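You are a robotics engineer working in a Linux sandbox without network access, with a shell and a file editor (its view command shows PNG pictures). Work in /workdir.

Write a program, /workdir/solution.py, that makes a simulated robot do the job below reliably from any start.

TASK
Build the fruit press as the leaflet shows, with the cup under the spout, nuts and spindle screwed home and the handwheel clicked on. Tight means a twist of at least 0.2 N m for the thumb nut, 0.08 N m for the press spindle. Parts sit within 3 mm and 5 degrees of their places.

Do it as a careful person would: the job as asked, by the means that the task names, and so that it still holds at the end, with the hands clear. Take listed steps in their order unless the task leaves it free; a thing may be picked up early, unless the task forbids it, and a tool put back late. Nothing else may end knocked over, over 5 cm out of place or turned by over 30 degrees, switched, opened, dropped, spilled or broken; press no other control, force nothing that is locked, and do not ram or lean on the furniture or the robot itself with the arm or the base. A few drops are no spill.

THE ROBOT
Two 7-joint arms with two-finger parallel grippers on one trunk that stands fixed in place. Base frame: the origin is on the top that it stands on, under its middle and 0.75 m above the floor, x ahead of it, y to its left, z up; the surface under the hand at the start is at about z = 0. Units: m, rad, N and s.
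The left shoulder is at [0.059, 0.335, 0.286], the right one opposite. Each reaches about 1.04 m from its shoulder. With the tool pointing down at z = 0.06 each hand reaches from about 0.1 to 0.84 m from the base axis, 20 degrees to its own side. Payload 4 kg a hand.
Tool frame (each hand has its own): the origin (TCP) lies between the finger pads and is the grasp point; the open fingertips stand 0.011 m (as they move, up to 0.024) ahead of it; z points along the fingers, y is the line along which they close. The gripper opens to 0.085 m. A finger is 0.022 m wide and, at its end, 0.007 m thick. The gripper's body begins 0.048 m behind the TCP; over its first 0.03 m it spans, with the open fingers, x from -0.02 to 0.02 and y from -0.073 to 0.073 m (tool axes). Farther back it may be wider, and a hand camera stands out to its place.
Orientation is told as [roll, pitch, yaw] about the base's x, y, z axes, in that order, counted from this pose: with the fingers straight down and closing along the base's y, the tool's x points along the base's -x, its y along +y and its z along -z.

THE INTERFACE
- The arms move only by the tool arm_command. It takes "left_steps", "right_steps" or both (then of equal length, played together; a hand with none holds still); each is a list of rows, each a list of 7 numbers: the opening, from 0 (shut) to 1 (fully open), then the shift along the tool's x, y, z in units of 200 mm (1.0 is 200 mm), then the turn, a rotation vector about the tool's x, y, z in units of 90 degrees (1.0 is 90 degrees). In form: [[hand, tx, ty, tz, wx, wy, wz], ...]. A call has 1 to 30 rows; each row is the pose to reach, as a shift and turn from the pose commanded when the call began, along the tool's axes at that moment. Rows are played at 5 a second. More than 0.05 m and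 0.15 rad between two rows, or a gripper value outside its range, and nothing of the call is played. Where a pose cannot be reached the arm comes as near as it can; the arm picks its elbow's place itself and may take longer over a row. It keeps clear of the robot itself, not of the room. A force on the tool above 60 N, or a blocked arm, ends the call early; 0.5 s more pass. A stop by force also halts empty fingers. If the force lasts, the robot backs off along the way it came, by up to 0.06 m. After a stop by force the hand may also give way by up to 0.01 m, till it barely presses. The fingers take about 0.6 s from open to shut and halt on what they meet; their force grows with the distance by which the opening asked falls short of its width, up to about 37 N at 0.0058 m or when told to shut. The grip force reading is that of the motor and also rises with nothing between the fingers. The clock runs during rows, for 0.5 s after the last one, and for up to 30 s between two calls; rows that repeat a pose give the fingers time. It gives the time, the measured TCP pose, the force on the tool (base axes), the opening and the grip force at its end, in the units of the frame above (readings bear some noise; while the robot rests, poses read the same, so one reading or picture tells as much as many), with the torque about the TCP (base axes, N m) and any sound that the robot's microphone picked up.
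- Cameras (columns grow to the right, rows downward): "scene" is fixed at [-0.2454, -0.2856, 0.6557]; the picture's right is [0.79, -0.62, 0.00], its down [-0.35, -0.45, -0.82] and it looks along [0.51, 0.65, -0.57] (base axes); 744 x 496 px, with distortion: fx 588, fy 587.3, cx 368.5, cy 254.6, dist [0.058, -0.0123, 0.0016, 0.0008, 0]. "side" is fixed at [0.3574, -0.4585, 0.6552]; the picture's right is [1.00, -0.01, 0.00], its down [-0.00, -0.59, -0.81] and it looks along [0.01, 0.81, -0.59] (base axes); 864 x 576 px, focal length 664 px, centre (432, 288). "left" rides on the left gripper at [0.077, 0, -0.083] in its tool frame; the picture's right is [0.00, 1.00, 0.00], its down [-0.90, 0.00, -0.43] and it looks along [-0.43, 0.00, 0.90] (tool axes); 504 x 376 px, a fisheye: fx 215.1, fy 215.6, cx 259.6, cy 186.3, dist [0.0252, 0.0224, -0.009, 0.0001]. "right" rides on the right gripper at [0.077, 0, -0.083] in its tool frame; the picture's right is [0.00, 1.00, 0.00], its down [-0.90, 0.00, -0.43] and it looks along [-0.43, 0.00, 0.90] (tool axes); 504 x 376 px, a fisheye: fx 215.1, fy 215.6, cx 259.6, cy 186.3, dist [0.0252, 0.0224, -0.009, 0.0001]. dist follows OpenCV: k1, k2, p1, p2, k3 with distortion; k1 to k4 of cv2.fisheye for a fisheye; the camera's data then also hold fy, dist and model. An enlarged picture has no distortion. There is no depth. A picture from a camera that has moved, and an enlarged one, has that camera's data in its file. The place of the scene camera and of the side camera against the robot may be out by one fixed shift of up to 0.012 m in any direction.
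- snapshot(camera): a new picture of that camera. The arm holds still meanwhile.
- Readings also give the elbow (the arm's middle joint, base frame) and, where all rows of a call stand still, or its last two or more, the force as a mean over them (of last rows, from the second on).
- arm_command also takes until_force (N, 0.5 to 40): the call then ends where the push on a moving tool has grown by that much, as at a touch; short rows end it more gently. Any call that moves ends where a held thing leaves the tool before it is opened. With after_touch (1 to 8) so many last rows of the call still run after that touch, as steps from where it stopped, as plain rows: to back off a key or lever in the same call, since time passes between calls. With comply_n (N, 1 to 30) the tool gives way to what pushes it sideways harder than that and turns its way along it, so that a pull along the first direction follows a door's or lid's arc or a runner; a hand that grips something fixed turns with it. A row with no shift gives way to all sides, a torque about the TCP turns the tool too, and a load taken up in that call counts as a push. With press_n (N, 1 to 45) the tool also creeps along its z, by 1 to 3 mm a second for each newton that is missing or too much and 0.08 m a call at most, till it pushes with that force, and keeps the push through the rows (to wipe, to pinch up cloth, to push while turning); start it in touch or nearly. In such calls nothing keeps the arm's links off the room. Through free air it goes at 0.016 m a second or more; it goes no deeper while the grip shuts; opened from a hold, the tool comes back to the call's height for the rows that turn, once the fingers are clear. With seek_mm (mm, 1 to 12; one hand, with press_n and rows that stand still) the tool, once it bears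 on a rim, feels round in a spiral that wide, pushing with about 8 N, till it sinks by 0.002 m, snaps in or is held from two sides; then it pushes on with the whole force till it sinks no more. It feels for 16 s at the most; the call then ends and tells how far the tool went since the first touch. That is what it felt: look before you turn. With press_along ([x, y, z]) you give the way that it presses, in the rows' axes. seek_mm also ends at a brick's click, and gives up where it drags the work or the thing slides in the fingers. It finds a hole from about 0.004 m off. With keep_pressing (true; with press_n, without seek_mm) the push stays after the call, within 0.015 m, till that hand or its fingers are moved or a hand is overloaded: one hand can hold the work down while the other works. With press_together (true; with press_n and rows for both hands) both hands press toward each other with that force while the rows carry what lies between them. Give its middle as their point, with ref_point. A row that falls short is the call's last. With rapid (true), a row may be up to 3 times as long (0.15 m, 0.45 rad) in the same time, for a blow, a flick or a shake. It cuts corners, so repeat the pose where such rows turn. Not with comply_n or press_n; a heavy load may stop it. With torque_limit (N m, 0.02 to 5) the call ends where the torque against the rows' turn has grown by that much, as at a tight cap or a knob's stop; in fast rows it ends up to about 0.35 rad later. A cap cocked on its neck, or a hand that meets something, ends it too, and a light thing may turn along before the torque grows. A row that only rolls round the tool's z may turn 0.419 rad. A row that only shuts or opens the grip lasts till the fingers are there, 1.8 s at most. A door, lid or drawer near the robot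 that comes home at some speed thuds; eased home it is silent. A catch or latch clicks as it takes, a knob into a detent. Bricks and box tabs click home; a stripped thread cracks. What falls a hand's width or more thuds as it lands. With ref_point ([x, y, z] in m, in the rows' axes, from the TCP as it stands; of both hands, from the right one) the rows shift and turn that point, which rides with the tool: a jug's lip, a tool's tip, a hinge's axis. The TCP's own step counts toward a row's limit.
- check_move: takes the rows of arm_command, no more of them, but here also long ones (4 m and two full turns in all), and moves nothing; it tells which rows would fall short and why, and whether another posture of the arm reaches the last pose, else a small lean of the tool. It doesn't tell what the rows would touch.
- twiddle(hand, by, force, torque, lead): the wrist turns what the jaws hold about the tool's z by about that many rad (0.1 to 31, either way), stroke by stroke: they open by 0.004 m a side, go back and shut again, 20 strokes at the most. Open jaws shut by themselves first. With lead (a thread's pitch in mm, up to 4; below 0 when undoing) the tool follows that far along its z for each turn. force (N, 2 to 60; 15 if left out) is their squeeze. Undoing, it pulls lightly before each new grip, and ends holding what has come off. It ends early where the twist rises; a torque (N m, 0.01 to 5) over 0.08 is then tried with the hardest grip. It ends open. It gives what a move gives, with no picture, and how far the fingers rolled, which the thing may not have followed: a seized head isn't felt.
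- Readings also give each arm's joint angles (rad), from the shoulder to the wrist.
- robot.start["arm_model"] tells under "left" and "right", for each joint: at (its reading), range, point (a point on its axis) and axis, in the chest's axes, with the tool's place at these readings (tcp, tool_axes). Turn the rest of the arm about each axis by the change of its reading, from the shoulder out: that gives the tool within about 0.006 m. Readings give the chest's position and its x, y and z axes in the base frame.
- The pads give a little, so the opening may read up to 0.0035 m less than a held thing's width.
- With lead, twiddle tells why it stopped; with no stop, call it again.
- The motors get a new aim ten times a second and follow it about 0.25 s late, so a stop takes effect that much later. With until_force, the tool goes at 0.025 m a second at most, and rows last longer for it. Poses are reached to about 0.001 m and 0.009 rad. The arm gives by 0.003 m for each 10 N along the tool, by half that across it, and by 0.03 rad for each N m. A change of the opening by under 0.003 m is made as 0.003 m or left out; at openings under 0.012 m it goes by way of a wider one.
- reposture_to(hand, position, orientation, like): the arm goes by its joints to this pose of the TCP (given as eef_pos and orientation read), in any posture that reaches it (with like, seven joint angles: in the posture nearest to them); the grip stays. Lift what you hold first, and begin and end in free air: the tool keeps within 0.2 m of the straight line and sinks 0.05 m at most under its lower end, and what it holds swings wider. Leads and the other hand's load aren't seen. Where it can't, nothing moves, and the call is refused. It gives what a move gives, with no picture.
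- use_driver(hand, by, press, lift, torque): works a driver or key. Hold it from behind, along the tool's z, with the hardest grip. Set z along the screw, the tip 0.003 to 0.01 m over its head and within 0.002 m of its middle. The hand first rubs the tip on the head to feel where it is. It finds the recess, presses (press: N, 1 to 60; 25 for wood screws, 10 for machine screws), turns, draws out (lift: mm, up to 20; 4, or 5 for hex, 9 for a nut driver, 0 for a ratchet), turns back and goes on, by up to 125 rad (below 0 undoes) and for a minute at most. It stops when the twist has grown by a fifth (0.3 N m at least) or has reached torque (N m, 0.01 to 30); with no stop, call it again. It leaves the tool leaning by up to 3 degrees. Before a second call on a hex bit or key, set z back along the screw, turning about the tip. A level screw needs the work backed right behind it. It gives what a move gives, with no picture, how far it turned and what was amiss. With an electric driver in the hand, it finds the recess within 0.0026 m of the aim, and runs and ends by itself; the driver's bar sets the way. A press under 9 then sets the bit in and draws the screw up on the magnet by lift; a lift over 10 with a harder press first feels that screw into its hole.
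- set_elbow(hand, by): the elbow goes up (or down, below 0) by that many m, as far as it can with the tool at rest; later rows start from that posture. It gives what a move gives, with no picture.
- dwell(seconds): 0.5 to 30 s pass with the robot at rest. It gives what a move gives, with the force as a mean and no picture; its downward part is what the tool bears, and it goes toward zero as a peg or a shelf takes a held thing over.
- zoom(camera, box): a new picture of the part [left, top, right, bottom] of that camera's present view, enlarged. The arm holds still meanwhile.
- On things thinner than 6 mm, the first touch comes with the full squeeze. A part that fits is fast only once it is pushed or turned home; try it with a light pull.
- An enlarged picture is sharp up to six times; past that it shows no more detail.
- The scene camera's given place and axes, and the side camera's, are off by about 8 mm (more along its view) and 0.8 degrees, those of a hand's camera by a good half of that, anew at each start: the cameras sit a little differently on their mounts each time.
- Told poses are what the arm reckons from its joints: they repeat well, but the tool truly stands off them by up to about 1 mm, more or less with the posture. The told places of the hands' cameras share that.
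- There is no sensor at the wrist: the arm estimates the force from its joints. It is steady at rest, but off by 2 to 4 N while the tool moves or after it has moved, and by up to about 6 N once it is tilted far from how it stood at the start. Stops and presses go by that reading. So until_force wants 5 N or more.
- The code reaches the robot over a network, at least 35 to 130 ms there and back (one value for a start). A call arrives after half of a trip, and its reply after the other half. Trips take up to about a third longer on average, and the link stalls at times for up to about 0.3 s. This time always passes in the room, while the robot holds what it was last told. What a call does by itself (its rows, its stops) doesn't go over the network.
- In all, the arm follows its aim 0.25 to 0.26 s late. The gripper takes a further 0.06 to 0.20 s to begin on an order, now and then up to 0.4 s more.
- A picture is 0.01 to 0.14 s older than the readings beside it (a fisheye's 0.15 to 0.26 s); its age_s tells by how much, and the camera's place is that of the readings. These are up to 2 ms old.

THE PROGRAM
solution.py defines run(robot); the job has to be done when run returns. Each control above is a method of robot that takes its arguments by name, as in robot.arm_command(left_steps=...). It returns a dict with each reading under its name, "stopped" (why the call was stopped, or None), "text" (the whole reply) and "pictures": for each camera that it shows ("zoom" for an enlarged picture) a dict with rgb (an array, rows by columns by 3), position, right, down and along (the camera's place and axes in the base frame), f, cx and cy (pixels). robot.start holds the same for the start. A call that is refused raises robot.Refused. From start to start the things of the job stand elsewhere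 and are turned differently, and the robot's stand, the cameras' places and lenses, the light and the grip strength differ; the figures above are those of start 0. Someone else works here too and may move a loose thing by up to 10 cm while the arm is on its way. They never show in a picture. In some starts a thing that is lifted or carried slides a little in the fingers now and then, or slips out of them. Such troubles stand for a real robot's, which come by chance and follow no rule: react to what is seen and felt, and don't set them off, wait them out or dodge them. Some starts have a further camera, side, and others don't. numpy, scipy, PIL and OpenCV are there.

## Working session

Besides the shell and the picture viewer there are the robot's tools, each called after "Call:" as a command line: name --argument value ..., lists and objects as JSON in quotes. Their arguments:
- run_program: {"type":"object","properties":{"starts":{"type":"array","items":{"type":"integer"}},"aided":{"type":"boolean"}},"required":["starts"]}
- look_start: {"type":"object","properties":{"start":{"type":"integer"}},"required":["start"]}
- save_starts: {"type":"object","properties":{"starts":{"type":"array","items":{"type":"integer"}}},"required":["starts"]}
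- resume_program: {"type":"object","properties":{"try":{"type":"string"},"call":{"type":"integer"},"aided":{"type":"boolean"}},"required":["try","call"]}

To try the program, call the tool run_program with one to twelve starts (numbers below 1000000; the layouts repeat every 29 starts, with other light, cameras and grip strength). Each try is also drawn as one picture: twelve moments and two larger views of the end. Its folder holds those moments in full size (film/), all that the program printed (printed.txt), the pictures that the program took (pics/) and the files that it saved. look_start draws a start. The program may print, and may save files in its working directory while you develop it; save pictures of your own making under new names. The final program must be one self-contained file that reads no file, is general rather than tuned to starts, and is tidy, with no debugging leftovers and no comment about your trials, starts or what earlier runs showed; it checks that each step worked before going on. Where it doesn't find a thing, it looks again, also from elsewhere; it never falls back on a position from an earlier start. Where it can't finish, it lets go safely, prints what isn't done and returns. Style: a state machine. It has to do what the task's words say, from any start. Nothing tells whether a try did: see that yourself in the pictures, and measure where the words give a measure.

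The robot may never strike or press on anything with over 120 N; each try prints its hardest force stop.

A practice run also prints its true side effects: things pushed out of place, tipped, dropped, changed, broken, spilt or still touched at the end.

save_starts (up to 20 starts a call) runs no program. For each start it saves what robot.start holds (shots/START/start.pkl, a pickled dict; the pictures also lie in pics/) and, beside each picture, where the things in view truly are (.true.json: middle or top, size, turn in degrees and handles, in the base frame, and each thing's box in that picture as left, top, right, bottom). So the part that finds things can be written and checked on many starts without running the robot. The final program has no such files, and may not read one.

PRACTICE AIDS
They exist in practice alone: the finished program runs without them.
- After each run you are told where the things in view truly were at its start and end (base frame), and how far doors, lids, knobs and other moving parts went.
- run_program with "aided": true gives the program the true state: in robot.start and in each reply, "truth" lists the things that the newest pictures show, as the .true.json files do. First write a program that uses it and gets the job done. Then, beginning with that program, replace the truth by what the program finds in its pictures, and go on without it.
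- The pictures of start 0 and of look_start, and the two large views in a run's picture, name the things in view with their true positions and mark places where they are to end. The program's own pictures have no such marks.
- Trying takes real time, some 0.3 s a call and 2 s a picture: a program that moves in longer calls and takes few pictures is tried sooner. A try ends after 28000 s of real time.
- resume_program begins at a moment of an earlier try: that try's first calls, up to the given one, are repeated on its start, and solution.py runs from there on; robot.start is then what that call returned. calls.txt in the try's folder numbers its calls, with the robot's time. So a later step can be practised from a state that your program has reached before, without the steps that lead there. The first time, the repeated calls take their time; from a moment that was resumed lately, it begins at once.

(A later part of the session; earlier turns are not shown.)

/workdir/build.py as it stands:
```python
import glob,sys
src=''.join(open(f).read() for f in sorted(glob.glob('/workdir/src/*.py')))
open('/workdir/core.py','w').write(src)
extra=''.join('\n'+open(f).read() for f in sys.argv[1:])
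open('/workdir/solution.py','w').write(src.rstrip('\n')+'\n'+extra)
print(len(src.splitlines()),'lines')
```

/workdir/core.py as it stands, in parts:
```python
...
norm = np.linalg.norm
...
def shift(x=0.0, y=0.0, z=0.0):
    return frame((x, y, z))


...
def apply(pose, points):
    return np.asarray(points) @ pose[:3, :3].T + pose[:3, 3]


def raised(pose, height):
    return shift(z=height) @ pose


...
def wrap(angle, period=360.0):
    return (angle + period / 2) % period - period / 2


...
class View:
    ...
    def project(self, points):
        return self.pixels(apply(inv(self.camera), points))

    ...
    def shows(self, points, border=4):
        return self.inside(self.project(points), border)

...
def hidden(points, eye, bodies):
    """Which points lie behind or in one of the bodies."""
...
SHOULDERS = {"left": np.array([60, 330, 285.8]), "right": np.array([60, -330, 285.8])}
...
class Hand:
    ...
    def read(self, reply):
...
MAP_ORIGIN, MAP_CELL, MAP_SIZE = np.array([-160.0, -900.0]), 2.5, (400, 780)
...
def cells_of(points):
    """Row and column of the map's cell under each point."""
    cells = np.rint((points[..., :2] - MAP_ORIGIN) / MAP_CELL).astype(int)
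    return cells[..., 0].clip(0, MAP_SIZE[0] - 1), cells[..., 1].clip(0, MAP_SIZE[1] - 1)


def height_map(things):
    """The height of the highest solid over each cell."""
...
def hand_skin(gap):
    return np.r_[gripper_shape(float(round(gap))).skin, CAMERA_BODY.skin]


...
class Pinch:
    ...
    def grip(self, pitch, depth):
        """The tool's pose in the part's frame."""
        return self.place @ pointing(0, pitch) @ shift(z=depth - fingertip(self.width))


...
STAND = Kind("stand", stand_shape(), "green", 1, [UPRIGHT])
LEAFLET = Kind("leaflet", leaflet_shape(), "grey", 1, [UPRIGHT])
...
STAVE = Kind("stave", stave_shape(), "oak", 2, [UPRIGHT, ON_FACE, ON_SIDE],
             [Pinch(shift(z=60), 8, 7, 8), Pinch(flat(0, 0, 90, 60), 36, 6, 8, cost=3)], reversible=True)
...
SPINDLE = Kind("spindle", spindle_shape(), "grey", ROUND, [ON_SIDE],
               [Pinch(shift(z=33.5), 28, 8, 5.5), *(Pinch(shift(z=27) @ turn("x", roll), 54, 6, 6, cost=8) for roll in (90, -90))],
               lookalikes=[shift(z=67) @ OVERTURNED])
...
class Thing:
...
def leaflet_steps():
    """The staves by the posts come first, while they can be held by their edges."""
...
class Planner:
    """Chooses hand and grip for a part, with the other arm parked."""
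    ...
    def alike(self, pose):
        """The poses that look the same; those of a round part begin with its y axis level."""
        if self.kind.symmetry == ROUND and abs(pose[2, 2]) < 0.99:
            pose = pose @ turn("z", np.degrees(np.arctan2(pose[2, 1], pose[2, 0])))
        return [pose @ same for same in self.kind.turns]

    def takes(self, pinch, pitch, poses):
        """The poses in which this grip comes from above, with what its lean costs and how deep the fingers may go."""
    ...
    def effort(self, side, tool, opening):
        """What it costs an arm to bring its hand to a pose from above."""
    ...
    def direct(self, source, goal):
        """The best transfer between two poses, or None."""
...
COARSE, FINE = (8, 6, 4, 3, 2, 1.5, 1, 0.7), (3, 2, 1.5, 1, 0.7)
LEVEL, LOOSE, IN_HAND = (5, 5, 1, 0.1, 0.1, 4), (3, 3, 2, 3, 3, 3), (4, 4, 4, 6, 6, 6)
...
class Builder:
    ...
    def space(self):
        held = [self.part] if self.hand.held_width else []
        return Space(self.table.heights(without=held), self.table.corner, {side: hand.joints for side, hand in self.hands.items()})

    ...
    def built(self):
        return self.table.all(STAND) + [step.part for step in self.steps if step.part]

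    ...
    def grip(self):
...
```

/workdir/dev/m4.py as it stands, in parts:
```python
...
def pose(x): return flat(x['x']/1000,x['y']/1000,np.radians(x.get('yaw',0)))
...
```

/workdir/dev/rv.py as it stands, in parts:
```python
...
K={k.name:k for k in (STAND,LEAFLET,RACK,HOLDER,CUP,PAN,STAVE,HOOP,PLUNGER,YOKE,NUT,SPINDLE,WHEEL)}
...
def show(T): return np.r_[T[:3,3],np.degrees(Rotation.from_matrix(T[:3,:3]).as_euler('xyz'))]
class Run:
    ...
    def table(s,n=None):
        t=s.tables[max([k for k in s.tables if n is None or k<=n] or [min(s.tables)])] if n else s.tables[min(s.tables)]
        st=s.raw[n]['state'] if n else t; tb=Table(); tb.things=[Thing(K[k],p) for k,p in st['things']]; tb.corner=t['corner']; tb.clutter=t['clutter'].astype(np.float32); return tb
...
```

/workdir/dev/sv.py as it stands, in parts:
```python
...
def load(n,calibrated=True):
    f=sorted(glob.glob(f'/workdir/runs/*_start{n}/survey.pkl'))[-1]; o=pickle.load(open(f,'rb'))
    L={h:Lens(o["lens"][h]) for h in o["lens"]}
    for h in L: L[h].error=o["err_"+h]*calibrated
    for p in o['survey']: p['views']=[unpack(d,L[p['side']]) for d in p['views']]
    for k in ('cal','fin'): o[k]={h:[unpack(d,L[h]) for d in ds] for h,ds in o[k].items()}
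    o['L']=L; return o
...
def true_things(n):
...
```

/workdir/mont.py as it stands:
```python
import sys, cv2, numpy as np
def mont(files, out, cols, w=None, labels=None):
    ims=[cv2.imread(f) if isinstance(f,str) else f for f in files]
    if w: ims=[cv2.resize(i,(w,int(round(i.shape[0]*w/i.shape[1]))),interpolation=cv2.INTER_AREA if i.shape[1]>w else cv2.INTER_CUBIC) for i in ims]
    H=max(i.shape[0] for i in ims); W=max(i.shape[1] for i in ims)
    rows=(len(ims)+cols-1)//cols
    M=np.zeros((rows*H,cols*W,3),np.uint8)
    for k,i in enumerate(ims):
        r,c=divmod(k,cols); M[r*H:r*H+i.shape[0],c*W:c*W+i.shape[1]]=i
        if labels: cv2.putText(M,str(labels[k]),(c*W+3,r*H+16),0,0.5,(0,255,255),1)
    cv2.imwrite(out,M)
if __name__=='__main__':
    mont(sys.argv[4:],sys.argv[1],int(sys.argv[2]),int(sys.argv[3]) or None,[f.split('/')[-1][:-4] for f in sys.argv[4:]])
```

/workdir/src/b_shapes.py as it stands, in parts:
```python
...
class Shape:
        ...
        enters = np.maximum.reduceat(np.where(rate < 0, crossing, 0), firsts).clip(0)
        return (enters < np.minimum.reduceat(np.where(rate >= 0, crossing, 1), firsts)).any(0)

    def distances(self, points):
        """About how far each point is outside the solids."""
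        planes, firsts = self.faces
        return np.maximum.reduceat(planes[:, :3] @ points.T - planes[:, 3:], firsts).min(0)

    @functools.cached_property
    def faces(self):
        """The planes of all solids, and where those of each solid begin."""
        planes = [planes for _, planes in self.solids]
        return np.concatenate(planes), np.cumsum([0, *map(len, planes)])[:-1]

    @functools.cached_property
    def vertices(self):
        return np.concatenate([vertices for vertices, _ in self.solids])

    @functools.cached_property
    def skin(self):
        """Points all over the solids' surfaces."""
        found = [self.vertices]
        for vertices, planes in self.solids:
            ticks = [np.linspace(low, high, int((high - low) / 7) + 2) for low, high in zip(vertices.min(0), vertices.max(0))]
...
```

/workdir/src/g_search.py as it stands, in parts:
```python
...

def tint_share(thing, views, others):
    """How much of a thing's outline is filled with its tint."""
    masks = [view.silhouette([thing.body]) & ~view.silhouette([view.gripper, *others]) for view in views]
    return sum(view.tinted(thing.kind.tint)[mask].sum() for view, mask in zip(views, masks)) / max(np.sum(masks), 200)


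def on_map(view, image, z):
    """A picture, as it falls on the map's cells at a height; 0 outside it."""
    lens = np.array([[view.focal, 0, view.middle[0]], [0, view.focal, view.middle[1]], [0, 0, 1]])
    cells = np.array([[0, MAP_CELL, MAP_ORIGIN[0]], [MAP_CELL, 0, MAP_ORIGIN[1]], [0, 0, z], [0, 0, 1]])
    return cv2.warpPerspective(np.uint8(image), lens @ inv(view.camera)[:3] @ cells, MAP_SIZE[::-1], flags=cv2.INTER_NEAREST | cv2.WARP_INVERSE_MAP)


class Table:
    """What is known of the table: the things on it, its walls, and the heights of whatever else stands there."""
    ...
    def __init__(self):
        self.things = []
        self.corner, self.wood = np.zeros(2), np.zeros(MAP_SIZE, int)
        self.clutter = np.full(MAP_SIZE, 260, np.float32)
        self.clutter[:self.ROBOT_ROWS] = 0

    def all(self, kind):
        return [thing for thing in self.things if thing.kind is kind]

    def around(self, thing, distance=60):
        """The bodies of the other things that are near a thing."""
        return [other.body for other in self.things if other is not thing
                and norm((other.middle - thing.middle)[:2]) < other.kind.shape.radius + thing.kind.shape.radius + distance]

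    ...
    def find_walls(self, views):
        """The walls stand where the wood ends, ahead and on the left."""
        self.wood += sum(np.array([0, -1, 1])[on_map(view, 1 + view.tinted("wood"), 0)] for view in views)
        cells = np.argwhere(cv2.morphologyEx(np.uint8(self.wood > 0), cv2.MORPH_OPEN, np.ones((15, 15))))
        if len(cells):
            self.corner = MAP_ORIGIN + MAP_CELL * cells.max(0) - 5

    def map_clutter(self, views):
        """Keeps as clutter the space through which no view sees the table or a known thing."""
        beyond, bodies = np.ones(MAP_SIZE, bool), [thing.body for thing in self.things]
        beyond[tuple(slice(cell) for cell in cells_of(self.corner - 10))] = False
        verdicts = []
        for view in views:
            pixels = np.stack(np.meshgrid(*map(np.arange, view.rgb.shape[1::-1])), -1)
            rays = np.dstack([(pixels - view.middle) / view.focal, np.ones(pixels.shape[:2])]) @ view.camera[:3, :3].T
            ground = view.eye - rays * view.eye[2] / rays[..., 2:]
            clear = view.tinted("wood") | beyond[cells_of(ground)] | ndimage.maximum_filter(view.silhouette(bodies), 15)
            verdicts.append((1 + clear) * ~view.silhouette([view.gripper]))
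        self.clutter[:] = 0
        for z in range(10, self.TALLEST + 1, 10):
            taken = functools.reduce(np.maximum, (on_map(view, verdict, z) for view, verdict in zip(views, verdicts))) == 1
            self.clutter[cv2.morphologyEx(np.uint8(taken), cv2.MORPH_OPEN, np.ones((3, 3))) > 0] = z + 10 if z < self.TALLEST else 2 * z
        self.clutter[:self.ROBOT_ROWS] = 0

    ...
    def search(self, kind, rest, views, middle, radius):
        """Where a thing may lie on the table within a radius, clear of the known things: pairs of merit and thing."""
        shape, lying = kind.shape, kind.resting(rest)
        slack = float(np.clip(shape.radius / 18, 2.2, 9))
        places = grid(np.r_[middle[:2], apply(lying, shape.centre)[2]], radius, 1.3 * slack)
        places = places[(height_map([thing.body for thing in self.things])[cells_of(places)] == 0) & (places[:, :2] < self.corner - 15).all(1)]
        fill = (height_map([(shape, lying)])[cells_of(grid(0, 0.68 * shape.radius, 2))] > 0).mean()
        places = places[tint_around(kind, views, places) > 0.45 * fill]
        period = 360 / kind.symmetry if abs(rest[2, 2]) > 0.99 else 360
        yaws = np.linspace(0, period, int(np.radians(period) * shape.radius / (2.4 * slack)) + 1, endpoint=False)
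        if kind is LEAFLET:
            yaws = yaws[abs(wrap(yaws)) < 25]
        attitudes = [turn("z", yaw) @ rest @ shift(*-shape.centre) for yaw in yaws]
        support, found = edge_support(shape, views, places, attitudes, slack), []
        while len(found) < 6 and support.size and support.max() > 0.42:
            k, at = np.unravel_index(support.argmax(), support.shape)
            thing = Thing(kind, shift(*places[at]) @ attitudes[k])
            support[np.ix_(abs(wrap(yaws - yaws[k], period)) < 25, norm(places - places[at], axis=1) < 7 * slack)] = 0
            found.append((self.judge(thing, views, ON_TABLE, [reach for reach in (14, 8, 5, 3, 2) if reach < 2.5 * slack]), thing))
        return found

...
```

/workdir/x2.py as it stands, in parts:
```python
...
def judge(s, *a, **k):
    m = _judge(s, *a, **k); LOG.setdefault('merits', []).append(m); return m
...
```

View /workdir/tmp/m.png

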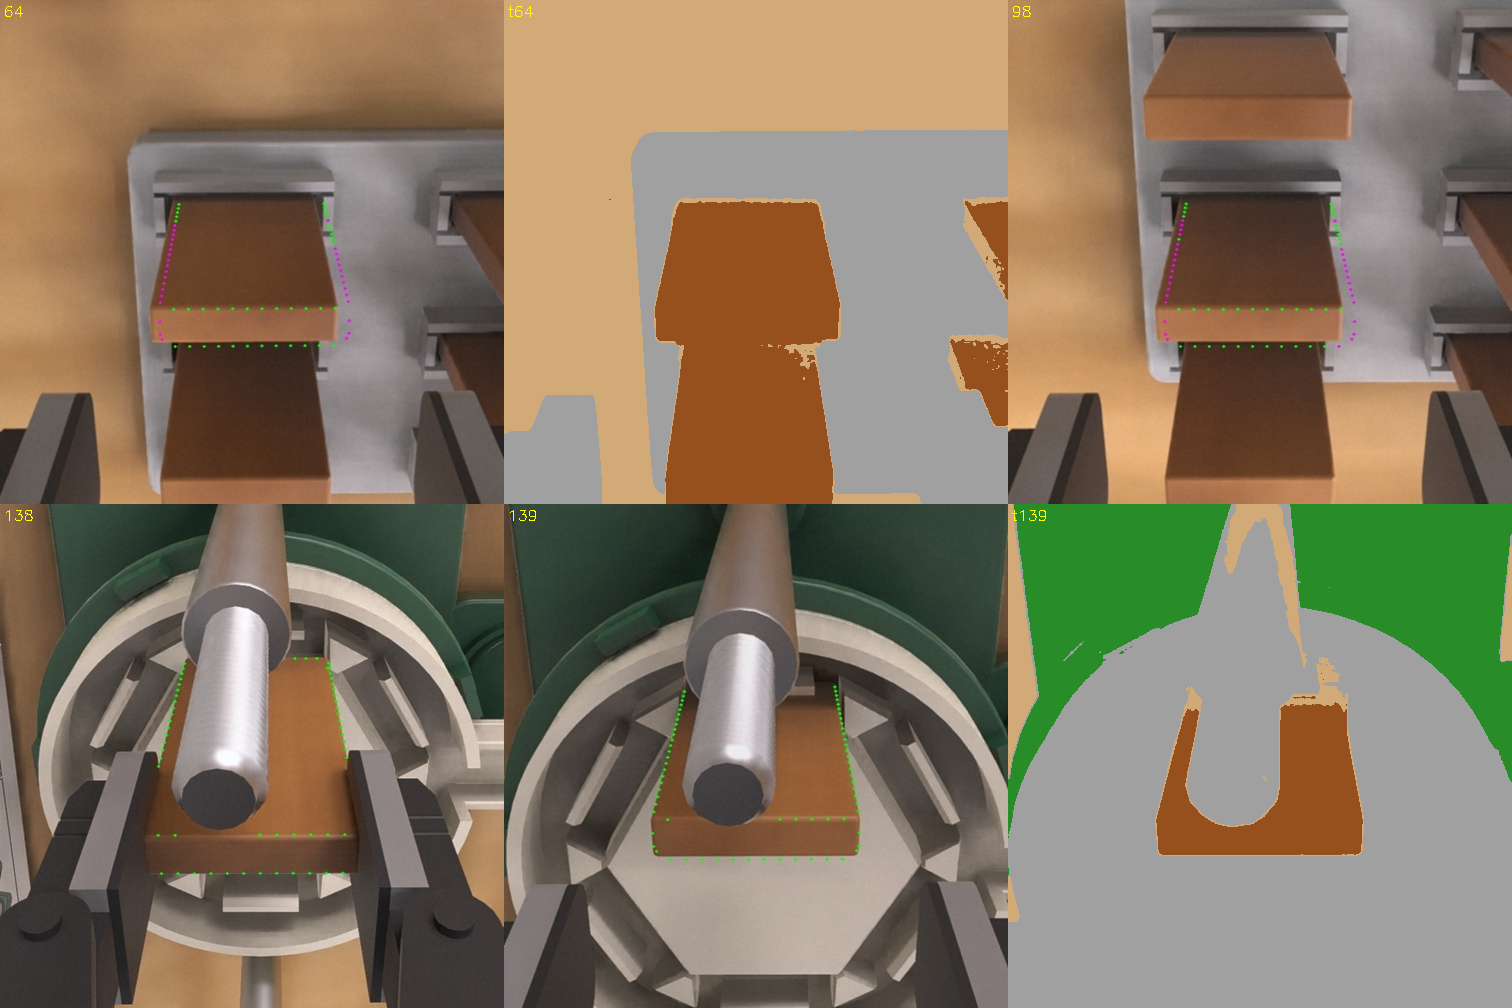

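```bash
cd /workdir && python3 - <<'EOF'
import re
p='src/g_search.py'; s=open(p).read()
old=s[s.index('def tint_share'):s.index('def on_map')]
new='''def tint_share(thing, views, others):
    """How much of what the views show of a thing has its tint."""
    points, tinted = apply(thing.pose, thing.kind.shape.inner), []
    for view in views:
        shown = points[view.shows(points) & ~hidden(points, view.eye, [view.gripper, *others])]
        tinted.extend(view.tinted(thing.kind.tint)[tuple(np.int32(view.project(shown)).T[::-1])])
    return sum(tinted) / max(len(tinted), 10)


'''
s=s.replace(old,new); open(p,'w').write(s)
p='src/b_shapes.py'; s=open(p).read()
s=s.replace('''    @functools.cached_property
    def centre(self):''','''    @functools.cached_property
    def inner(self):
        """Points spread evenly through the solids."""
        points = np.random.default_rng(0).uniform(self.vertices.min(0), self.vertices.max(0), (3000, 3))
        return points[self.distances(points) < -0.8][:200]

    @functools.cached_property
    def centre(self):''')
open(p,'w').write(s)
EOF
python3 build.py x2.py; export OMP_NUM_THREADS=1 OPENCV_FOR_THREADS_NUM=1; cat > dev/t4.py <<'EOF'
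from rv import *
print({k:len(K[k].shape.inner) for k in K})
R=Run('026_start34')
for n in (64,98,138,139):
    tb=R.table(n); v=R.view(n); t=min(tb.all(STAVE),key=lambda t:norm(v.project(t.middle)-252))
    print(n,tb.judge(t,[v],LOOSE,COARSE),show(t.pose))
for r in ('026_start34','026_start0','026_start9'):
  R=Run(r); tb=R.table(); steps=leaflet_steps(); built={STAND:tb.all(STAND)[0]}; done=[]; line=r
  import time
  for st in steps:
        goal=raised(built[st.base].pose@st.place,st.perch); t0=time.time()
        loose=[t for t in tb.all(st.kind) if t not in done]
        part=min(loose,key=lambda t:norm(t.middle-goal[:3,3])); pl=Planner(tb,part); tr=pl.direct(part.pose,goal); tag=''
        tilt=lambda P: round(np.degrees(np.arccos(min(1,-(P@tr.grip)[2,2]))))
        line+=f' {st.name[:3]} '+(f'{tag}{tr.side[0]}{tr.cost:.0f} w{tr.pinch.width:.0f} {tilt(tr.source)}/{tilt(tr.goal)}' if tr else 'NONE')+f' {time.time()-t0:.0f}s|'
        if st.kind is SPINDLE:
            pinch=SPINDLE.pinches[0]; ends=pl.alike(part.pose),pl.alike(goal)
            for pitch in pl.PITCHES:
                tk=[pl.takes(pinch,pitch,e) for e in ends]
                if all(tk):
                    g=pinch.grip(pitch,min(d for e in tk for _,d,_ in e))
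                    for side in SHOULDERS:
                        print(pitch,side,[ (round(e[0][0],1),round(e[0][1],1),np.round(sorted(pl.effort(side,P@g,pinch.opening) for _,_,P in e)[:2],1), max(pl.space.around(apply(P@g,hand_skin(pinch.opening))) for _,_,P in e)) for e in tk])
        part.pose=built[st.base].pose@st.place; built[st.kind]=part; done.append(part)
  print(line)
EOF
python3 dev/t4.py
```

```text
1683 lines
{'stand': 154, 'leaflet': 200, 'rack': 200, 'holder': 200, 'cup': 200, 'pan': 200, 'stave': 200, 'hoop': 200, 'plunger': 200, 'yoke': 200, 'nut': 200, 'spindle': 200, 'handwheel': 200}
64 0.9714285714285714 [ 341.39 -165.33   11.76    0.01    0.08   85.18]
98 0.9231240176369433 [ 301.46 -161.87   11.78    0.15    0.06   85.13]
138 0.9142857142857144 [438.46  34.26  85.    -0.64   0.04   2.26]
139 1.0 [438.36  33.07  61.32  -0.49   0.49   3.19]
-60 left [(np.float64(2.2), 5.5, array([15.5]), np.float64(-1.0)), (np.float64(8.8), 5.5, array([0.2, 0.2]), np.float64(19.0))]
-60 right [(np.float64(2.2), 5.5, array([16.3]), np.float64(-1.0)), (np.float64(8.8), 5.5, array([0.1, 0.2]), np.float64(19.0))]
-48 left [(np.float64(4.3), 5.5, array([inf]), np.float64(-4.2)), (np.float64(5.6), 5.5, array([0.2, 0.2]), np.float64(20.0))]
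-48 right [(np.float64(4.3), 5.5, array([inf]), np.float64(-4.2)), (np.float64(5.6), 5.5, array([0.3, 0.3]), np.float64(20.0))]
-36 left [(np.float64(7.2), np.float64(5.3), array([inf]), np.float64(-14.600000000000001)), (np.float64(3.2), 5.5, array([0.2, 0.2]), np.float64(21.0))]
-36 right [(np.float64(7.2), np.float64(5.3), array([inf]), np.float64(-14.600000000000001)), (np.float64(3.2), 5.5, array([0.3, 0.3]), np.float64(21.0))]
36 left [(np.float64(7.2), np.float64(5.3), array([inf]), np.float64(-17.8)), (np.float64(3.2), 5.5, array([0.4, 0.4]), np.float64(21.0))]
36 right [(np.float64(7.2), np.float64(5.3), array([inf]), np.float64(-17.8)), (np.float64(3.2), 5.5, array([0.3, 0.4]), np.float64(21.0))]
48 left [(np.float64(4.3), 5.5, array([inf]), np.float64(-4.2)), (np.float64(5.6), 5.5, array([0.6, 0.6]), np.float64(20.0))]
48 right [(np.float64(4.3), 5.5, array([inf]), np.float64(-4.2)), (np.float64(5.6), 5.5, array([0.6, 0.6]), np.float64(20.0))]
60 left [(np.float64(2.2), 5.5, array([16.]), np.float64(-1.0)), (np.float64(8.8), 5.5, array([0.7, 0.7]), np.float64(20.0))]
60 right [(np.float64(2.2), 5.5, array([15.3]), np.float64(-1.0)), (np.float64(8.8), 5.5, array([0.7, 0.7]), np.float64(20.0))]
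026_start34 cup r0 w42 0/0 1s| pan l1 w4 0/0 1s| sta r3 w36 0/0 1s| sta r3 w36 0/0 0s| sta l1 w8 0/0 0s| sta l0 w8 0/0 0s| sta l1 w8 0/0 0s| sta l1 w8 0/0 0s| hoo r6 w12 0/0 2s| plu l0 w18 0/0 1s| yok l0 w30 0/0 0s| thu r0 w28 0/0 1s| thu r0 w28 0/0 1s| spi l27 w28 30/60 1s| han r0 w55 0/0 1s|
-60 left [(np.float64(2.2), 5.5, array([inf]), np.float64(-358.40000000000003)), (np.float64(8.8), 5.5, array([0.1, 0.1]), np.float64(14.0))]
-60 right [(np.float64(2.2), 5.5, array([inf]), np.float64(-358.40000000000003)), (np.float64(8.8), 5.5, array([0.3, 0.3]), np.float64(14.0))]
-48 left [(np.float64(4.3), 5.5, array([inf]), np.float64(-276.40000000000003)), (np.float64(5.6), 5.5, array([0.2, 0.2]), np.float64(15.0))]
-48 right [(np.float64(4.3), 5.5, array([inf]), np.float64(-276.40000000000003)), (np.float64(5.6), 5.5, array([0.5, 0.5]), np.float64(15.0))]
-36 left [(np.float64(7.2), np.float64(5.3), array([inf]), np.float64(-224.60000000000002)), (np.float64(3.2), 5.5, array([0.2, 0.2]), np.float64(16.0))]
-36 right [(np.float64(7.2), np.float64(5.3), array([inf]), np.float64(-224.60000000000002)), (np.float64(3.2), 5.5, array([0.6, 0.6]), np.float64(16.0))]
36 left [(np.float64(7.2), np.float64(5.3), array([inf]), np.float64(-214.60000000000002)), (np.float64(3.2), 5.5, array([0.6, 0.6]), np.float64(16.0))]
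36 right [(np.float64(7.2), np.float64(5.3), array([inf]), np.float64(-214.60000000000002)), (np.float64(3.2), 5.5, array([0.1, 0.1]), np.float64(16.0))]
48 left [(np.float64(4.3), 5.5, array([inf]), np.float64(-248.20000000000002)), (np.float64(5.7), 5.5, array([0.8, 0.8]), np.float64(15.0))]
48 right [(np.float64(4.3), 5.5, array([inf]), np.float64(-248.20000000000002)), (np.float64(5.7), 5.5, array([0.4, 0.4]), np.float64(15.0))]
60 left [(np.float64(2.2), 5.5, array([inf]), np.float64(-302.8)), (np.float64(8.9), 5.5, array([1.5, 1.5]), np.float64(14.0))]
60 right [(np.float64(2.2), 5.5, array([inf]), np.float64(-302.8)), (np.float64(8.9), 5.5, array([0.6, 0.6]), np.float64(14.0))]
026_start0 cup l1 w42 12/12 1s| pan l16 w4 0/0 1s| sta l4 w36 0/0 1s| sta l4 w36 0/0 0s| sta r1 w8 12/12 0s| sta l5 w8 12/12 1s| sta l1 w8 0/0 0s| sta l1 w8 0/0 0s| hoo l9 w12 0/0 2s| plu l2 w18 0/0 3s| yok l4 w30 12/12 0s| thu r1 w28 12/12 1s| thu l0 w28 0/0 1s| spi NONE 0s| han l5 w55 12/12 1s|
-60 left [(np.float64(2.2), 5.5, array([inf]), np.float64(-16.6)), (np.float64(8.8), 5.5, array([0.2, 0.2]), np.float64(16.0))]
-60 right [(np.float64(2.2), 5.5, array([inf]), np.float64(-16.6)), (np.float64(8.8), 5.5, array([0.2, 0.2]), np.float64(16.0))]
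-48 left [(np.float64(4.3), 5.5, array([inf]), np.float64(-18.0)), (np.float64(5.6), 5.5, array([0.3, 0.3]), np.float64(15.0))]
-48 right [(np.float64(4.3), 5.5, array([inf]), np.float64(-18.0)), (np.float64(5.6), 5.5, array([0.2, 0.2]), np.float64(15.0))]
-36 left [(np.float64(7.2), np.float64(5.3), array([inf]), np.float64(-16.6)), (np.float64(3.2), 5.5, array([0.3, 0.3]), np.float64(19.0))]
-36 right [(np.float64(7.2), np.float64(5.3), array([inf]), np.float64(-16.6)), (np.float64(3.2), 5.5, array([0.2, 0.2]), np.float64(19.0))]
36 left [(np.float64(7.2), np.float64(5.3), array([inf]), np.float64(-18.400000000000002)), (np.float64(3.2), 5.5, array([0.4, 0.4]), np.float64(19.0))]
36 right [(np.float64(7.2), np.float64(5.3), array([inf]), np.float64(-18.400000000000002)), (np.float64(3.2), 5.5, array([0.4, 0.5]), np.float64(19.0))]
48 left [(np.float64(4.3), 5.5, array([inf]), np.float64(-18.0)), (np.float64(5.6), 5.5, array([0.6, 0.6]), np.float64(15.0))]
48 right [(np.float64(4.3), 5.5, array([inf]), np.float64(-18.0)), (np.float64(5.6), 5.5, array([0.7, 0.7]), np.float64(15.0))]
60 left [(np.float64(2.2), 5.5, array([inf]), np.float64(-16.6)), (np.float64(8.8), 5.5, array([0.7, 0.7]), np.float64(16.0))]
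60 right [(np.float64(2.2), 5.5, array([inf]), np.float64(-16.6)), (np.float64(8.8), 5.5, array([0.8, 0.8]), np.float64(16.0))]
026_start9 cup l1 w42 0/0 1s| pan r1 w4 0/0 1s| sta l4 w36 0/0 0s| sta l4 w36 0/0 0s| sta l1 w8 0/0 0s| sta l1 w8 12/12 0s| sta l1 w8 0/0 0s| sta l29 w8 36/36 1s| hoo r8 w12 0/0 3s| plu l1 w18 0/0 1s| yok l0 w30 0/0 0s| thu r1 w28 12/12 1s| thu r2 w28 12/12 1s| spi NONE 1s| han r2 w55 12/12 1s|
```

```bash
cd /workdir && export OMP_NUM_THREADS=1 OPENCV_FOR_THREADS_NUM=1; cat >> dev/rv.py <<'EOF'
def mappic(tb):
    h=height_map([t.body for t in tb.things]); c=tb.clutter
    im=np.zeros((*MAP_SIZE,3),np.uint8); im[...,1]=np.where(h>0,70+h*.7,0).clip(0,255); im[...,2]=np.where(c>0,70+c,0).clip(0,255); im[...,0]=(c>200)*200
    r,q=cells_of(tb.corner); im[r]=255; im[:,q]=255
    return im[::-1,::-1][20:370,30:780].copy()
EOF
cat > dev/t5.py <<'EOF'
from rv import *
mont([mappic(Run(r).table()) for r in sys.argv[1:]],'/workdir/tmp/m.png',2,None,sys.argv[1:])
EOF
python3 dev/t5.py 026_start34 026_start0 026_start9
```

```text
(no output)
```

View /workdir/tmp/m.png

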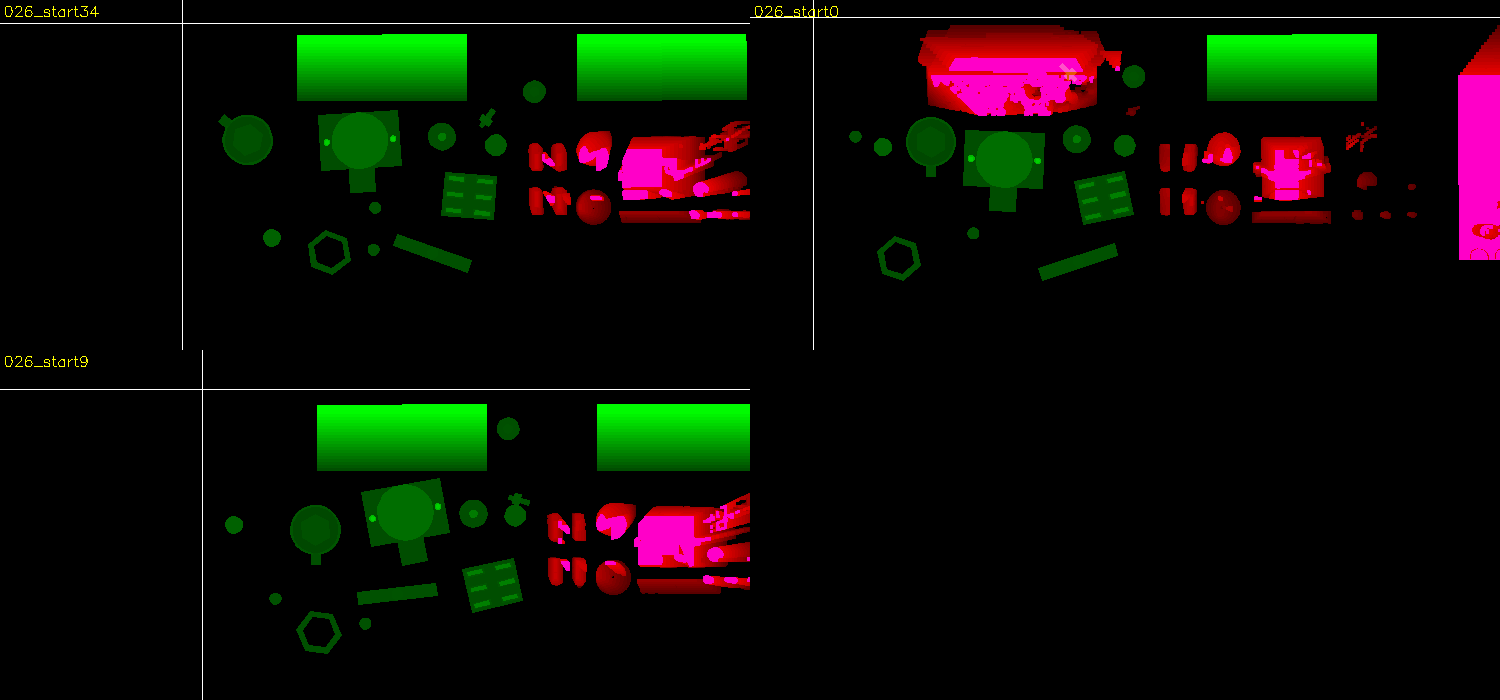

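```bash
cd /workdir && head -22 runs/026_start0/log.txt | cut -c1-200;  head -22 runs/026_start9/log.txt | cut -c1-200; grep -n "REFUSED\|EXC" runs/026_start*/log.txt | cut -c1-220; python3 dev/rv.py 026_start0 2 3 4 5 6 7 8 9 10 11 12 13
```

```text
[0 c0 cpu1] SURVEY  left
[52 c57 cpu17]   adopt True stand 0.80 [390.7 335.7   2.7   0.   -0.1 177.6] next ['0.65', '0.63']
[52 c57 cpu21]   adopt True leaflet 0.65 [ 546.8 -379.4   -0.     0.    -0.    -0.3] next ['0.61', '0.50']
[52 c57 cpu25]   adopt True leaflet 0.61 [528.2 200.1   0.   -0.    0.   -0.1] next ['0.50', '0.50']
[52 c57 cpu29] CALIBRATE  right
[137 c90 cpu35]   lens [-2.  -0.5  6.6  1.2 -2.  -4.4] [-0.8  2.5  4.3 -9.7  9.  -0.3] [389.7 338.    0.2  -0.2   0.2 178. ] [745. 815.]
[137 c90 cpu35] TAKE_STOCK  left
[137 c90 cpu39]   adopt True leaflet 0.65 [ 536.8 -381.3   -0.3    0.     0.     0.2] next ['0.52', '0.48']
[137 c90 cpu43]   adopt False leaflet 0.52 [526.2 270.3   0.   -0.    0.    0. ] next ['0.48', '0.46']
[137 c90 cpu53]   adopt True pan 0.97 [ 433.8  521.2    0.    -0.    -0.  -179.9] next ['0.90', '0.89']
[137 c90 cpu56]   adopt True rack 0.64 [293.9  89.    0.7  -0.    0.1 101.7] next ['0.47', '0.43']
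[137 c90 cpu59]   adopt True yoke 0.84 [133.6 152.5  -0.3   0.    0.  108.3] next ['0.57', '0.57']
[137 c90 cpu63]   adopt True hoop 0.94 [142.9 601.2  -0.4   0.    0.   11.1] next ['0.50', '0.43']
[137 c90 cpu64]   adopt True plunger 0.96 [440.6 156.8  -0.   -0.   -0.    2.1] next ['0.45', '0.44']
[137 c90 cpu66]   adopt True holder 0.99 [424.1  36.5  -0.   -0.    0.    0. ] next ['0.57', '0.56']
[137 c90 cpu68]   adopt True cup 0.86 [420.9 641.2  -0.    0.    0.   -0.5] next ['0.74', '0.65']
[137 c90 cpu68]   adopt True handwheel 0.90 [597.3  14.2  -0.   -0.    0.    0.8] next []
[137 c90 cpu69]   adopt True nut 0.89 [205.  415.1  -0.   -0.   -0.    2.4] next ['0.82', '0.71']
[137 c90 cpu69]   adopt True nut 0.82 [447.2 710.   -0.   -0.    0.   -0. ] next ['0.46', '0.25']
[137 c90 cpu77]   adopt True spindle 0.73 [ 626.6  196.9   14.  -179.7   90.    44.6] next ['0.68', '0.68']
[137 c90 cpu81] CHOOSE  left
[137 c90 cpu81]   plan cup left cost 0.7 w 42 lean 12 12  [ 420.9  641.2   -0.    -0.     0.  -135.5] [293.8 341.4  13.9  -0.2   0.2 178. ]
[0 c0 cpu1] SURVEY  left
[50 c45 cpu10]   adopt True stand 0.70 [ 380.3  -42.4    1.9   -0.    -0.  -169.2] next ['0.58', '0.52']
[50 c45 cpu12]   adopt True leaflet 0.88 [489.5 -42.1   0.4  -0.1  -0.   -0.2] next ['0.71', '0.63']
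[50 c45 cpu15]   adopt True leaflet 0.59 [ 488.9 -726.3   -0.     0.     0.    -0.1] next ['0.32', '0.29']
[50 c45 cpu18] CALIBRATE  right
[136 c80 cpu25]   lens [-1.1 -3.   8.7  5.4  0.1 -3.7] [ 2.5  4.7 -5.9 -4.5  5.9 -1.6] [ 382.6  -39.6    0.3    0.     0.1 -169.5] [690.  467.5]
[136 c80 cpu25] TAKE_STOCK  left
[136 c80 cpu28]   adopt True leaflet 0.87 [486.4 -32.   -0.4   0.    0.    0.1] next ['0.71', '0.65']
[136 c80 cpu30]   adopt True leaflet 0.71 [ 487.2 -730.7   -0.5    0.1    0.     0.3] next ['0.34', '0.33']
[136 c80 cpu36]   adopt True pan 0.95 [ 339.   185.1   -0.3    0.     0.  -179.2] next ['0.87', '0.87']
[136 c80 cpu39]   adopt True rack 0.58 [ 200.5 -258.     0.3   -0.    -0.   102.7] next ['0.31', '0.30']
[136 c80 cpu41]   adopt True yoke 0.75 [178.2 -19.3  -0.2   0.    0.   96.2] next ['0.60', '0.30']
[136 c80 cpu43]   adopt True hoop 0.90 [ 82.8 176.   -0.3   0.   -0.   22.6] next ['0.37', '0.36']
[136 c80 cpu44]   adopt True plunger 0.94 [ 379.7 -210.    -0.    -0.     0.    -0.7] next ['0.44', '0.44']
[136 c80 cpu45]   adopt True holder 0.97 [ 374.5 -314.5    0.     0.    -0.     2.1] next ['0.50', '0.50']
[136 c80 cpu46]   adopt True cup 0.88 [351.7 388.3  -0.    0.   -0.    6.2] next ['0.46', '0.44']
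[136 c80 cpu46]   adopt True handwheel 0.83 [ 591.9 -296.9   -0.    -0.     0.    -2.6] next []
[136 c80 cpu47]   adopt True nut 0.91 [104.6  60.4  -0.    0.   -0.   -0. ] next ['0.87', '0.85']
[136 c80 cpu47]   adopt True nut 0.87 [166.5 285.   -0.   -0.    0.    0.2] next ['0.37']
[136 c80 cpu51]   adopt True spindle 0.80 [ 405.9 -350.4   14.  -177.1   90.  -103.7] next ['0.54', '0.53']
[136 c80 cpu54] CHOOSE  left
[136 c80 cpu56]   plan cup left cost 1.0 w 42 lean 0 0  [351.7 388.3  -0.   -0.   -0.  126.2] [288.2 -57.1  14.2   0.    0.1 175.5]
runs/026_start0/log.txt:30:[194 c107 cpu83]   EXC Slipped the part slipped out of the fingers
runs/026_start0/log.txt:126:[832 c590 cpu175]   EXC Setback the hand touched something on its way
runs/026_start9/log.txt:65:[415 c231 cpu77]   REFUSED reposture_to it found no way there; nothing moved
runs/026_start9/log.txt:66:[417 c233 cpu77]   REFUSED reposture_to it found no way there; nothing moved
runs/026_start9/log.txt:67:[418 c235 cpu77]   REFUSED reposture_to it found no way there; nothing moved
runs/026_start9/log.txt:68:[418 c235 cpu77]   EXC Refused it found no way there; nothing moved
runs/026_start9/log.txt:141:[1217 c770 cpu192]   EXC Setback the hand touched something on its way
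```

View /workdir/tmp/m.png

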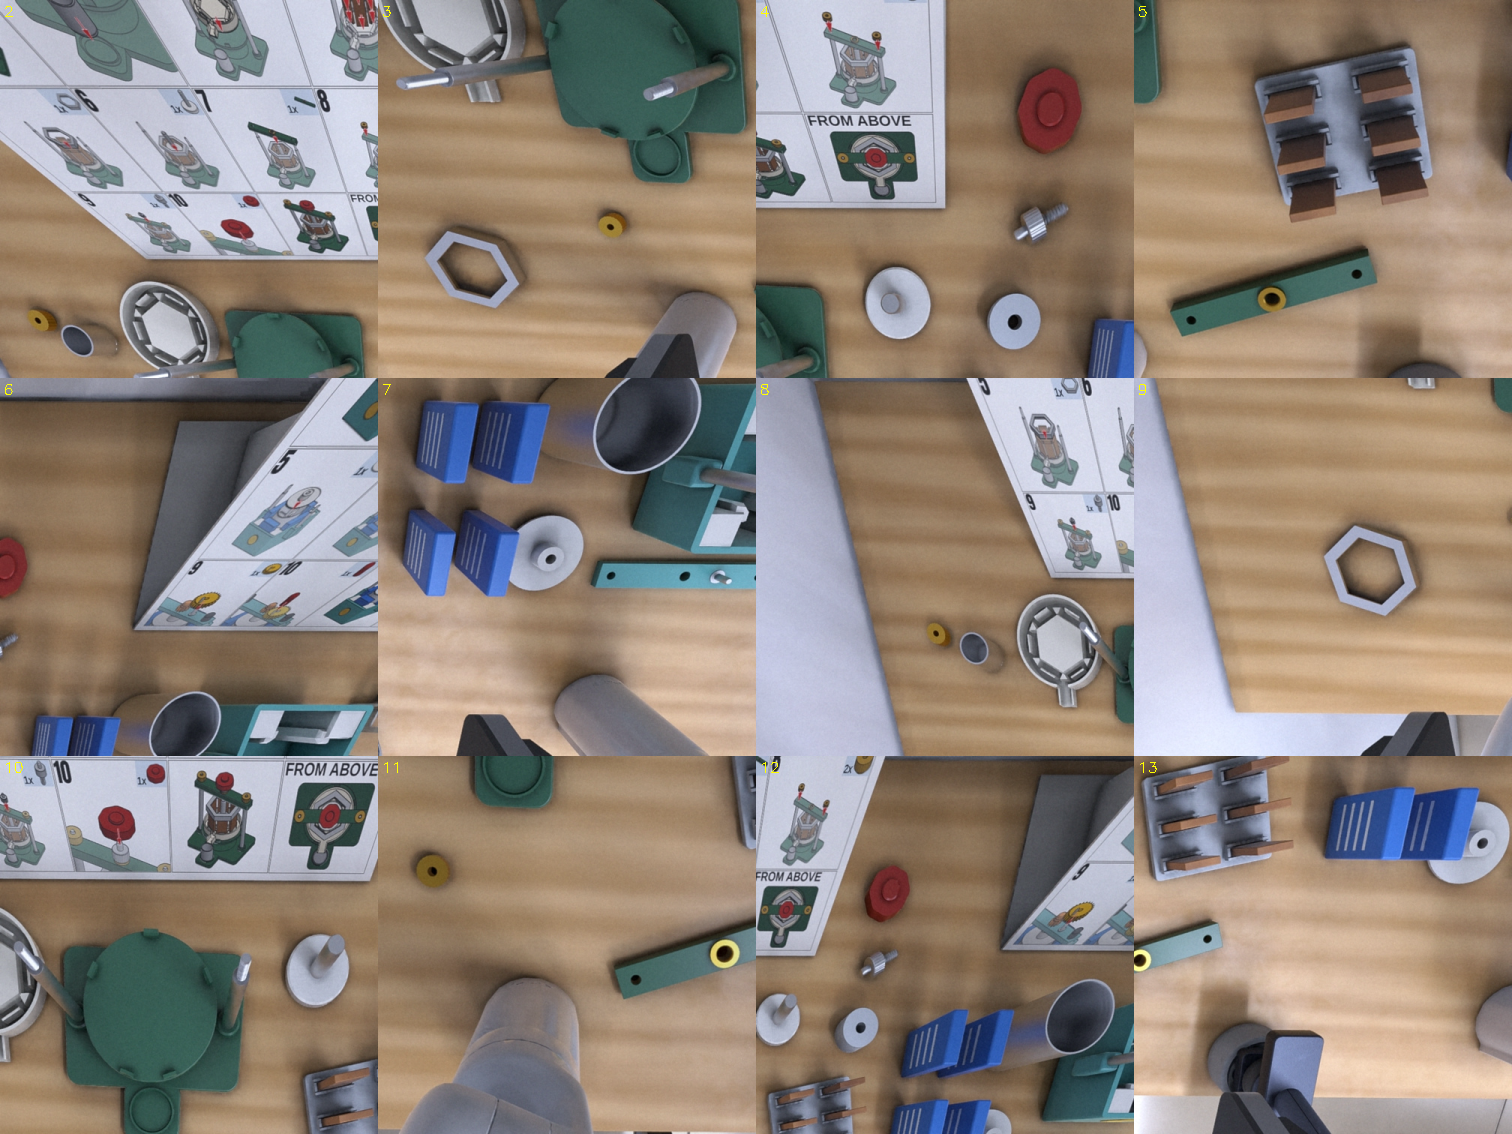

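```bash
cd /workdir && export OMP_NUM_THREADS=1 OPENCV_FOR_THREADS_NUM=1; python3 - <<'EOF'
p='src/g_search.py'; s=open(p).read()
s=s.replace('''        self.corner, self.wood = np.zeros(2), np.zeros(MAP_SIZE, int)
''','''        self.corner, self.wood = np.zeros(2), np.zeros(MAP_SIZE, int)
''')
s=s.replace('''    def map_clutter(self, views):''','''    def find_leaflets(self, scans):
        """A leaflet stands where no view shows wood within its footprint, and some show wood before and beside it."""
        bare = functools.reduce(np.maximum, (on_map(view, view.tinted("wood"), 0) for views in scans for view in views))
        pattern = np.full((50, 190), 1.0, np.float32)
        pattern[10:, 10:-10] = -0.7
        scores = cv2.filter2D(np.float32(bare), -1, pattern / (pattern > 0).sum(), anchor=(95, 10), borderType=cv2.BORDER_CONSTANT)
        while scores.max() > 0.5:
            row, column = np.unravel_index(scores.argmax(), MAP_SIZE)
            scores[:, max(column - 170, 0):column + 170] = 0
            leaflet = Thing(LEAFLET, shift(*MAP_ORIGIN + MAP_CELL * np.array([row, column])))
            self.judge(leaflet, sum(scans, []), (5, 5, 0.5, 0.1, 0.1, 1), (8, 5, 3))
            self.things.append(leaflet)

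    def map_clutter(self, views):''')
s=s.replace('''        if kind is LEAFLET:
            yaws = yaws[abs(wrap(yaws)) < 25]
''','')
open(p,'w').write(s)
EOF
python3 build.py x2.py
cat > dev/t6.py <<'EOF'
from sv import *
for n in range(20):
    o=load(n,n%2); scans=[p['views'] for p in o['survey']]; tb=Table(); tb.find_walls(sum(scans,[]))
    bare = functools.reduce(np.maximum, (on_map(view, view.tinted("wood"), 0) for views in scans for view in views))
    pattern = np.full((50, 190), 1.0, np.float32)
    pattern[10:, 10:-10] = -0.7
    scores = cv2.filter2D(np.float32(bare), -1, pattern / (pattern > 0).sum(), anchor=(95, 10), borderType=cv2.BORDER_CONSTANT); line=''
    for k in range(3):
        row, column = np.unravel_index(scores.argmax(), MAP_SIZE); line+=f' {scores.max():.2f} {MAP_ORIGIN + MAP_CELL * np.array([row, column])}'
        scores[:, max(column - 170, 0):column + 170] = 0
    tb.find_leaflets(scans); print(n,tb.corner,line,'|',*[show(t.pose)[[0,1,5]].round() for t in tb.things],[t for t in true_things(n) if t.kind is STAND][0].pose[:2,3])
EOF
python3 dev/t6.py
```

```text
1694 lines
0 [747.5 815. ]  0.82 [537.5 320. ] 0.71 [ 547.5 -390. ] 0.35 [750. 745.] | [537. 322.  -0.] [ 546. -389.    0.] [388.98 336.95]
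1 [690.  462.5]  0.82 [477.5 -17.5] 0.67 [ 487.5 -732.5] 0.33 [697.5 407.5] | [475. -24.   1.] [ 487. -732.   -0.] [371.   -32.48]
2 [742.5 510. ]  0.78 [520.   -7.5] 0.71 [ 542.5 -685. ] 0.49 [745.  417.5] | [518. -10.   2.] [ 538. -682.    0.] [407.93  28.09]
3 [687.5 462.5]  0.83 [470.   32.5] 0.66 [ 487.5 -730. ] 0.36 [695.  457.5] | [468.  35.  -1.] [ 487. -731.   -0.] [356.  -8.]
4 [737.5 507.5]  0.83 [537.5  15. ] 0.73 [ 540. -685.] 0.43 [740. 440.] | [535.  13.   0.] [ 538. -678.    0.] [420.78  16.66]
5 [737.5 515. ]  0.88 [540.  20.] 0.72 [ 540.  -682.5] 0.43 [745.  452.5] | [538.  20.   0.] [ 539. -684.    0.] [436.96  73.57]
6 [742.5 522.5]  0.84 [540.   67.5] 0.72 [ 542.5 -687.5] 0.36 [745.  492.5] | [538.  66.   0.] [ 540. -685.    0.] [400.98  29.05]
7 [737.5 507.5]  0.83 [537.5   5. ] 0.72 [ 537.5 -692.5] 0.44 [747.5 430. ] | [535.   3.   0.] [ 536. -692.    0.] [432.78  36.66]
8 [735.  717.5]  0.85 [540. 225.] 0.74 [ 540. -480.] 0.35 [742.5 650. ] | [540. 225.   0.] [ 539. -480.   -0.] [423.96 218.43]
9 [687.5 462.5]  0.87 [490.  -27.5] 0.65 [ 487.5 -730. ] 0.45 [695.  397.5] | [486. -30.   0.] [ 487. -730.    0.] [382.54 -39.79]
10 [740. 515.]  0.78 [522.5 -25. ] 0.68 [ 530.  -682.5] 0.53 [747.5 400. ] | [522. -24.  -2.] [ 529. -680.   -0.] [747. 399.   0.] [420.   5.]
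11 [737.5 910. ]  0.83 [522.5 450. ] 0.71 [ 540. -285.] 0.40 [745. 875.] | [521. 447.  -0.] [ 537. -282.    0.] [410.   405.52]
12 [745.  512.5]  0.84 [525.   27.5] 0.73 [ 545.  -682.5] 0.40 [745.  452.5] | [523.  27.  -0.] [ 542. -681.    0.] [342.09  43.93]
13 [687.5 512.5]  0.84 [467.5  32.5] 0.72 [ 487.5 -682.5] 0.42 [695.  457.5] | [466.  33.  -2.] [ 485. -682.    0.] [357.    56.48]
14 [730.  557.5]  0.82 [532.5  95. ] 0.75 [ 540. -640.] 0.28 [735. 520.] | [532. 100.  -1.] [ 538. -638.   -0.] [403.54  74.21]
15 [740.  612.5]  0.80 [540. 130.] 0.76 [ 540.  -582.5] 0.39 [747.5 555. ] | [537. 127.  -0.] [ 538. -582.    0.] [443.98 121.95]
16 [745. 510.]  0.88 [542.5  12.5] 0.68 [ 532.5 -692.5] 0.44 [752.5 437.5] | [541.  13.  -0.] [ 531. -690.   -0.] [426.    24.52]
17 [737.5 512.5]  0.85 [537.5  20. ] 0.74 [ 537.5 -680. ] 0.44 [745. 445.] | [536.  21.  -0.] [ 536. -681.    0.] [442.    -0.48]
18 [700.  962.5]  0.80 [490. 470.] 0.74 [ 495. -240.] 0.42 [697.5 895. ] | [486. 468.   0.] [ 493. -238.    1.] [381.78 475.34]
19 [687.5 762.5]  0.83 [485. 270.] 0.73 [ 487.5 -430. ] 0.34 [695. 695.] | [484. 272.  -0.] [ 485. -429.    0.] [365.84 252.73]
```

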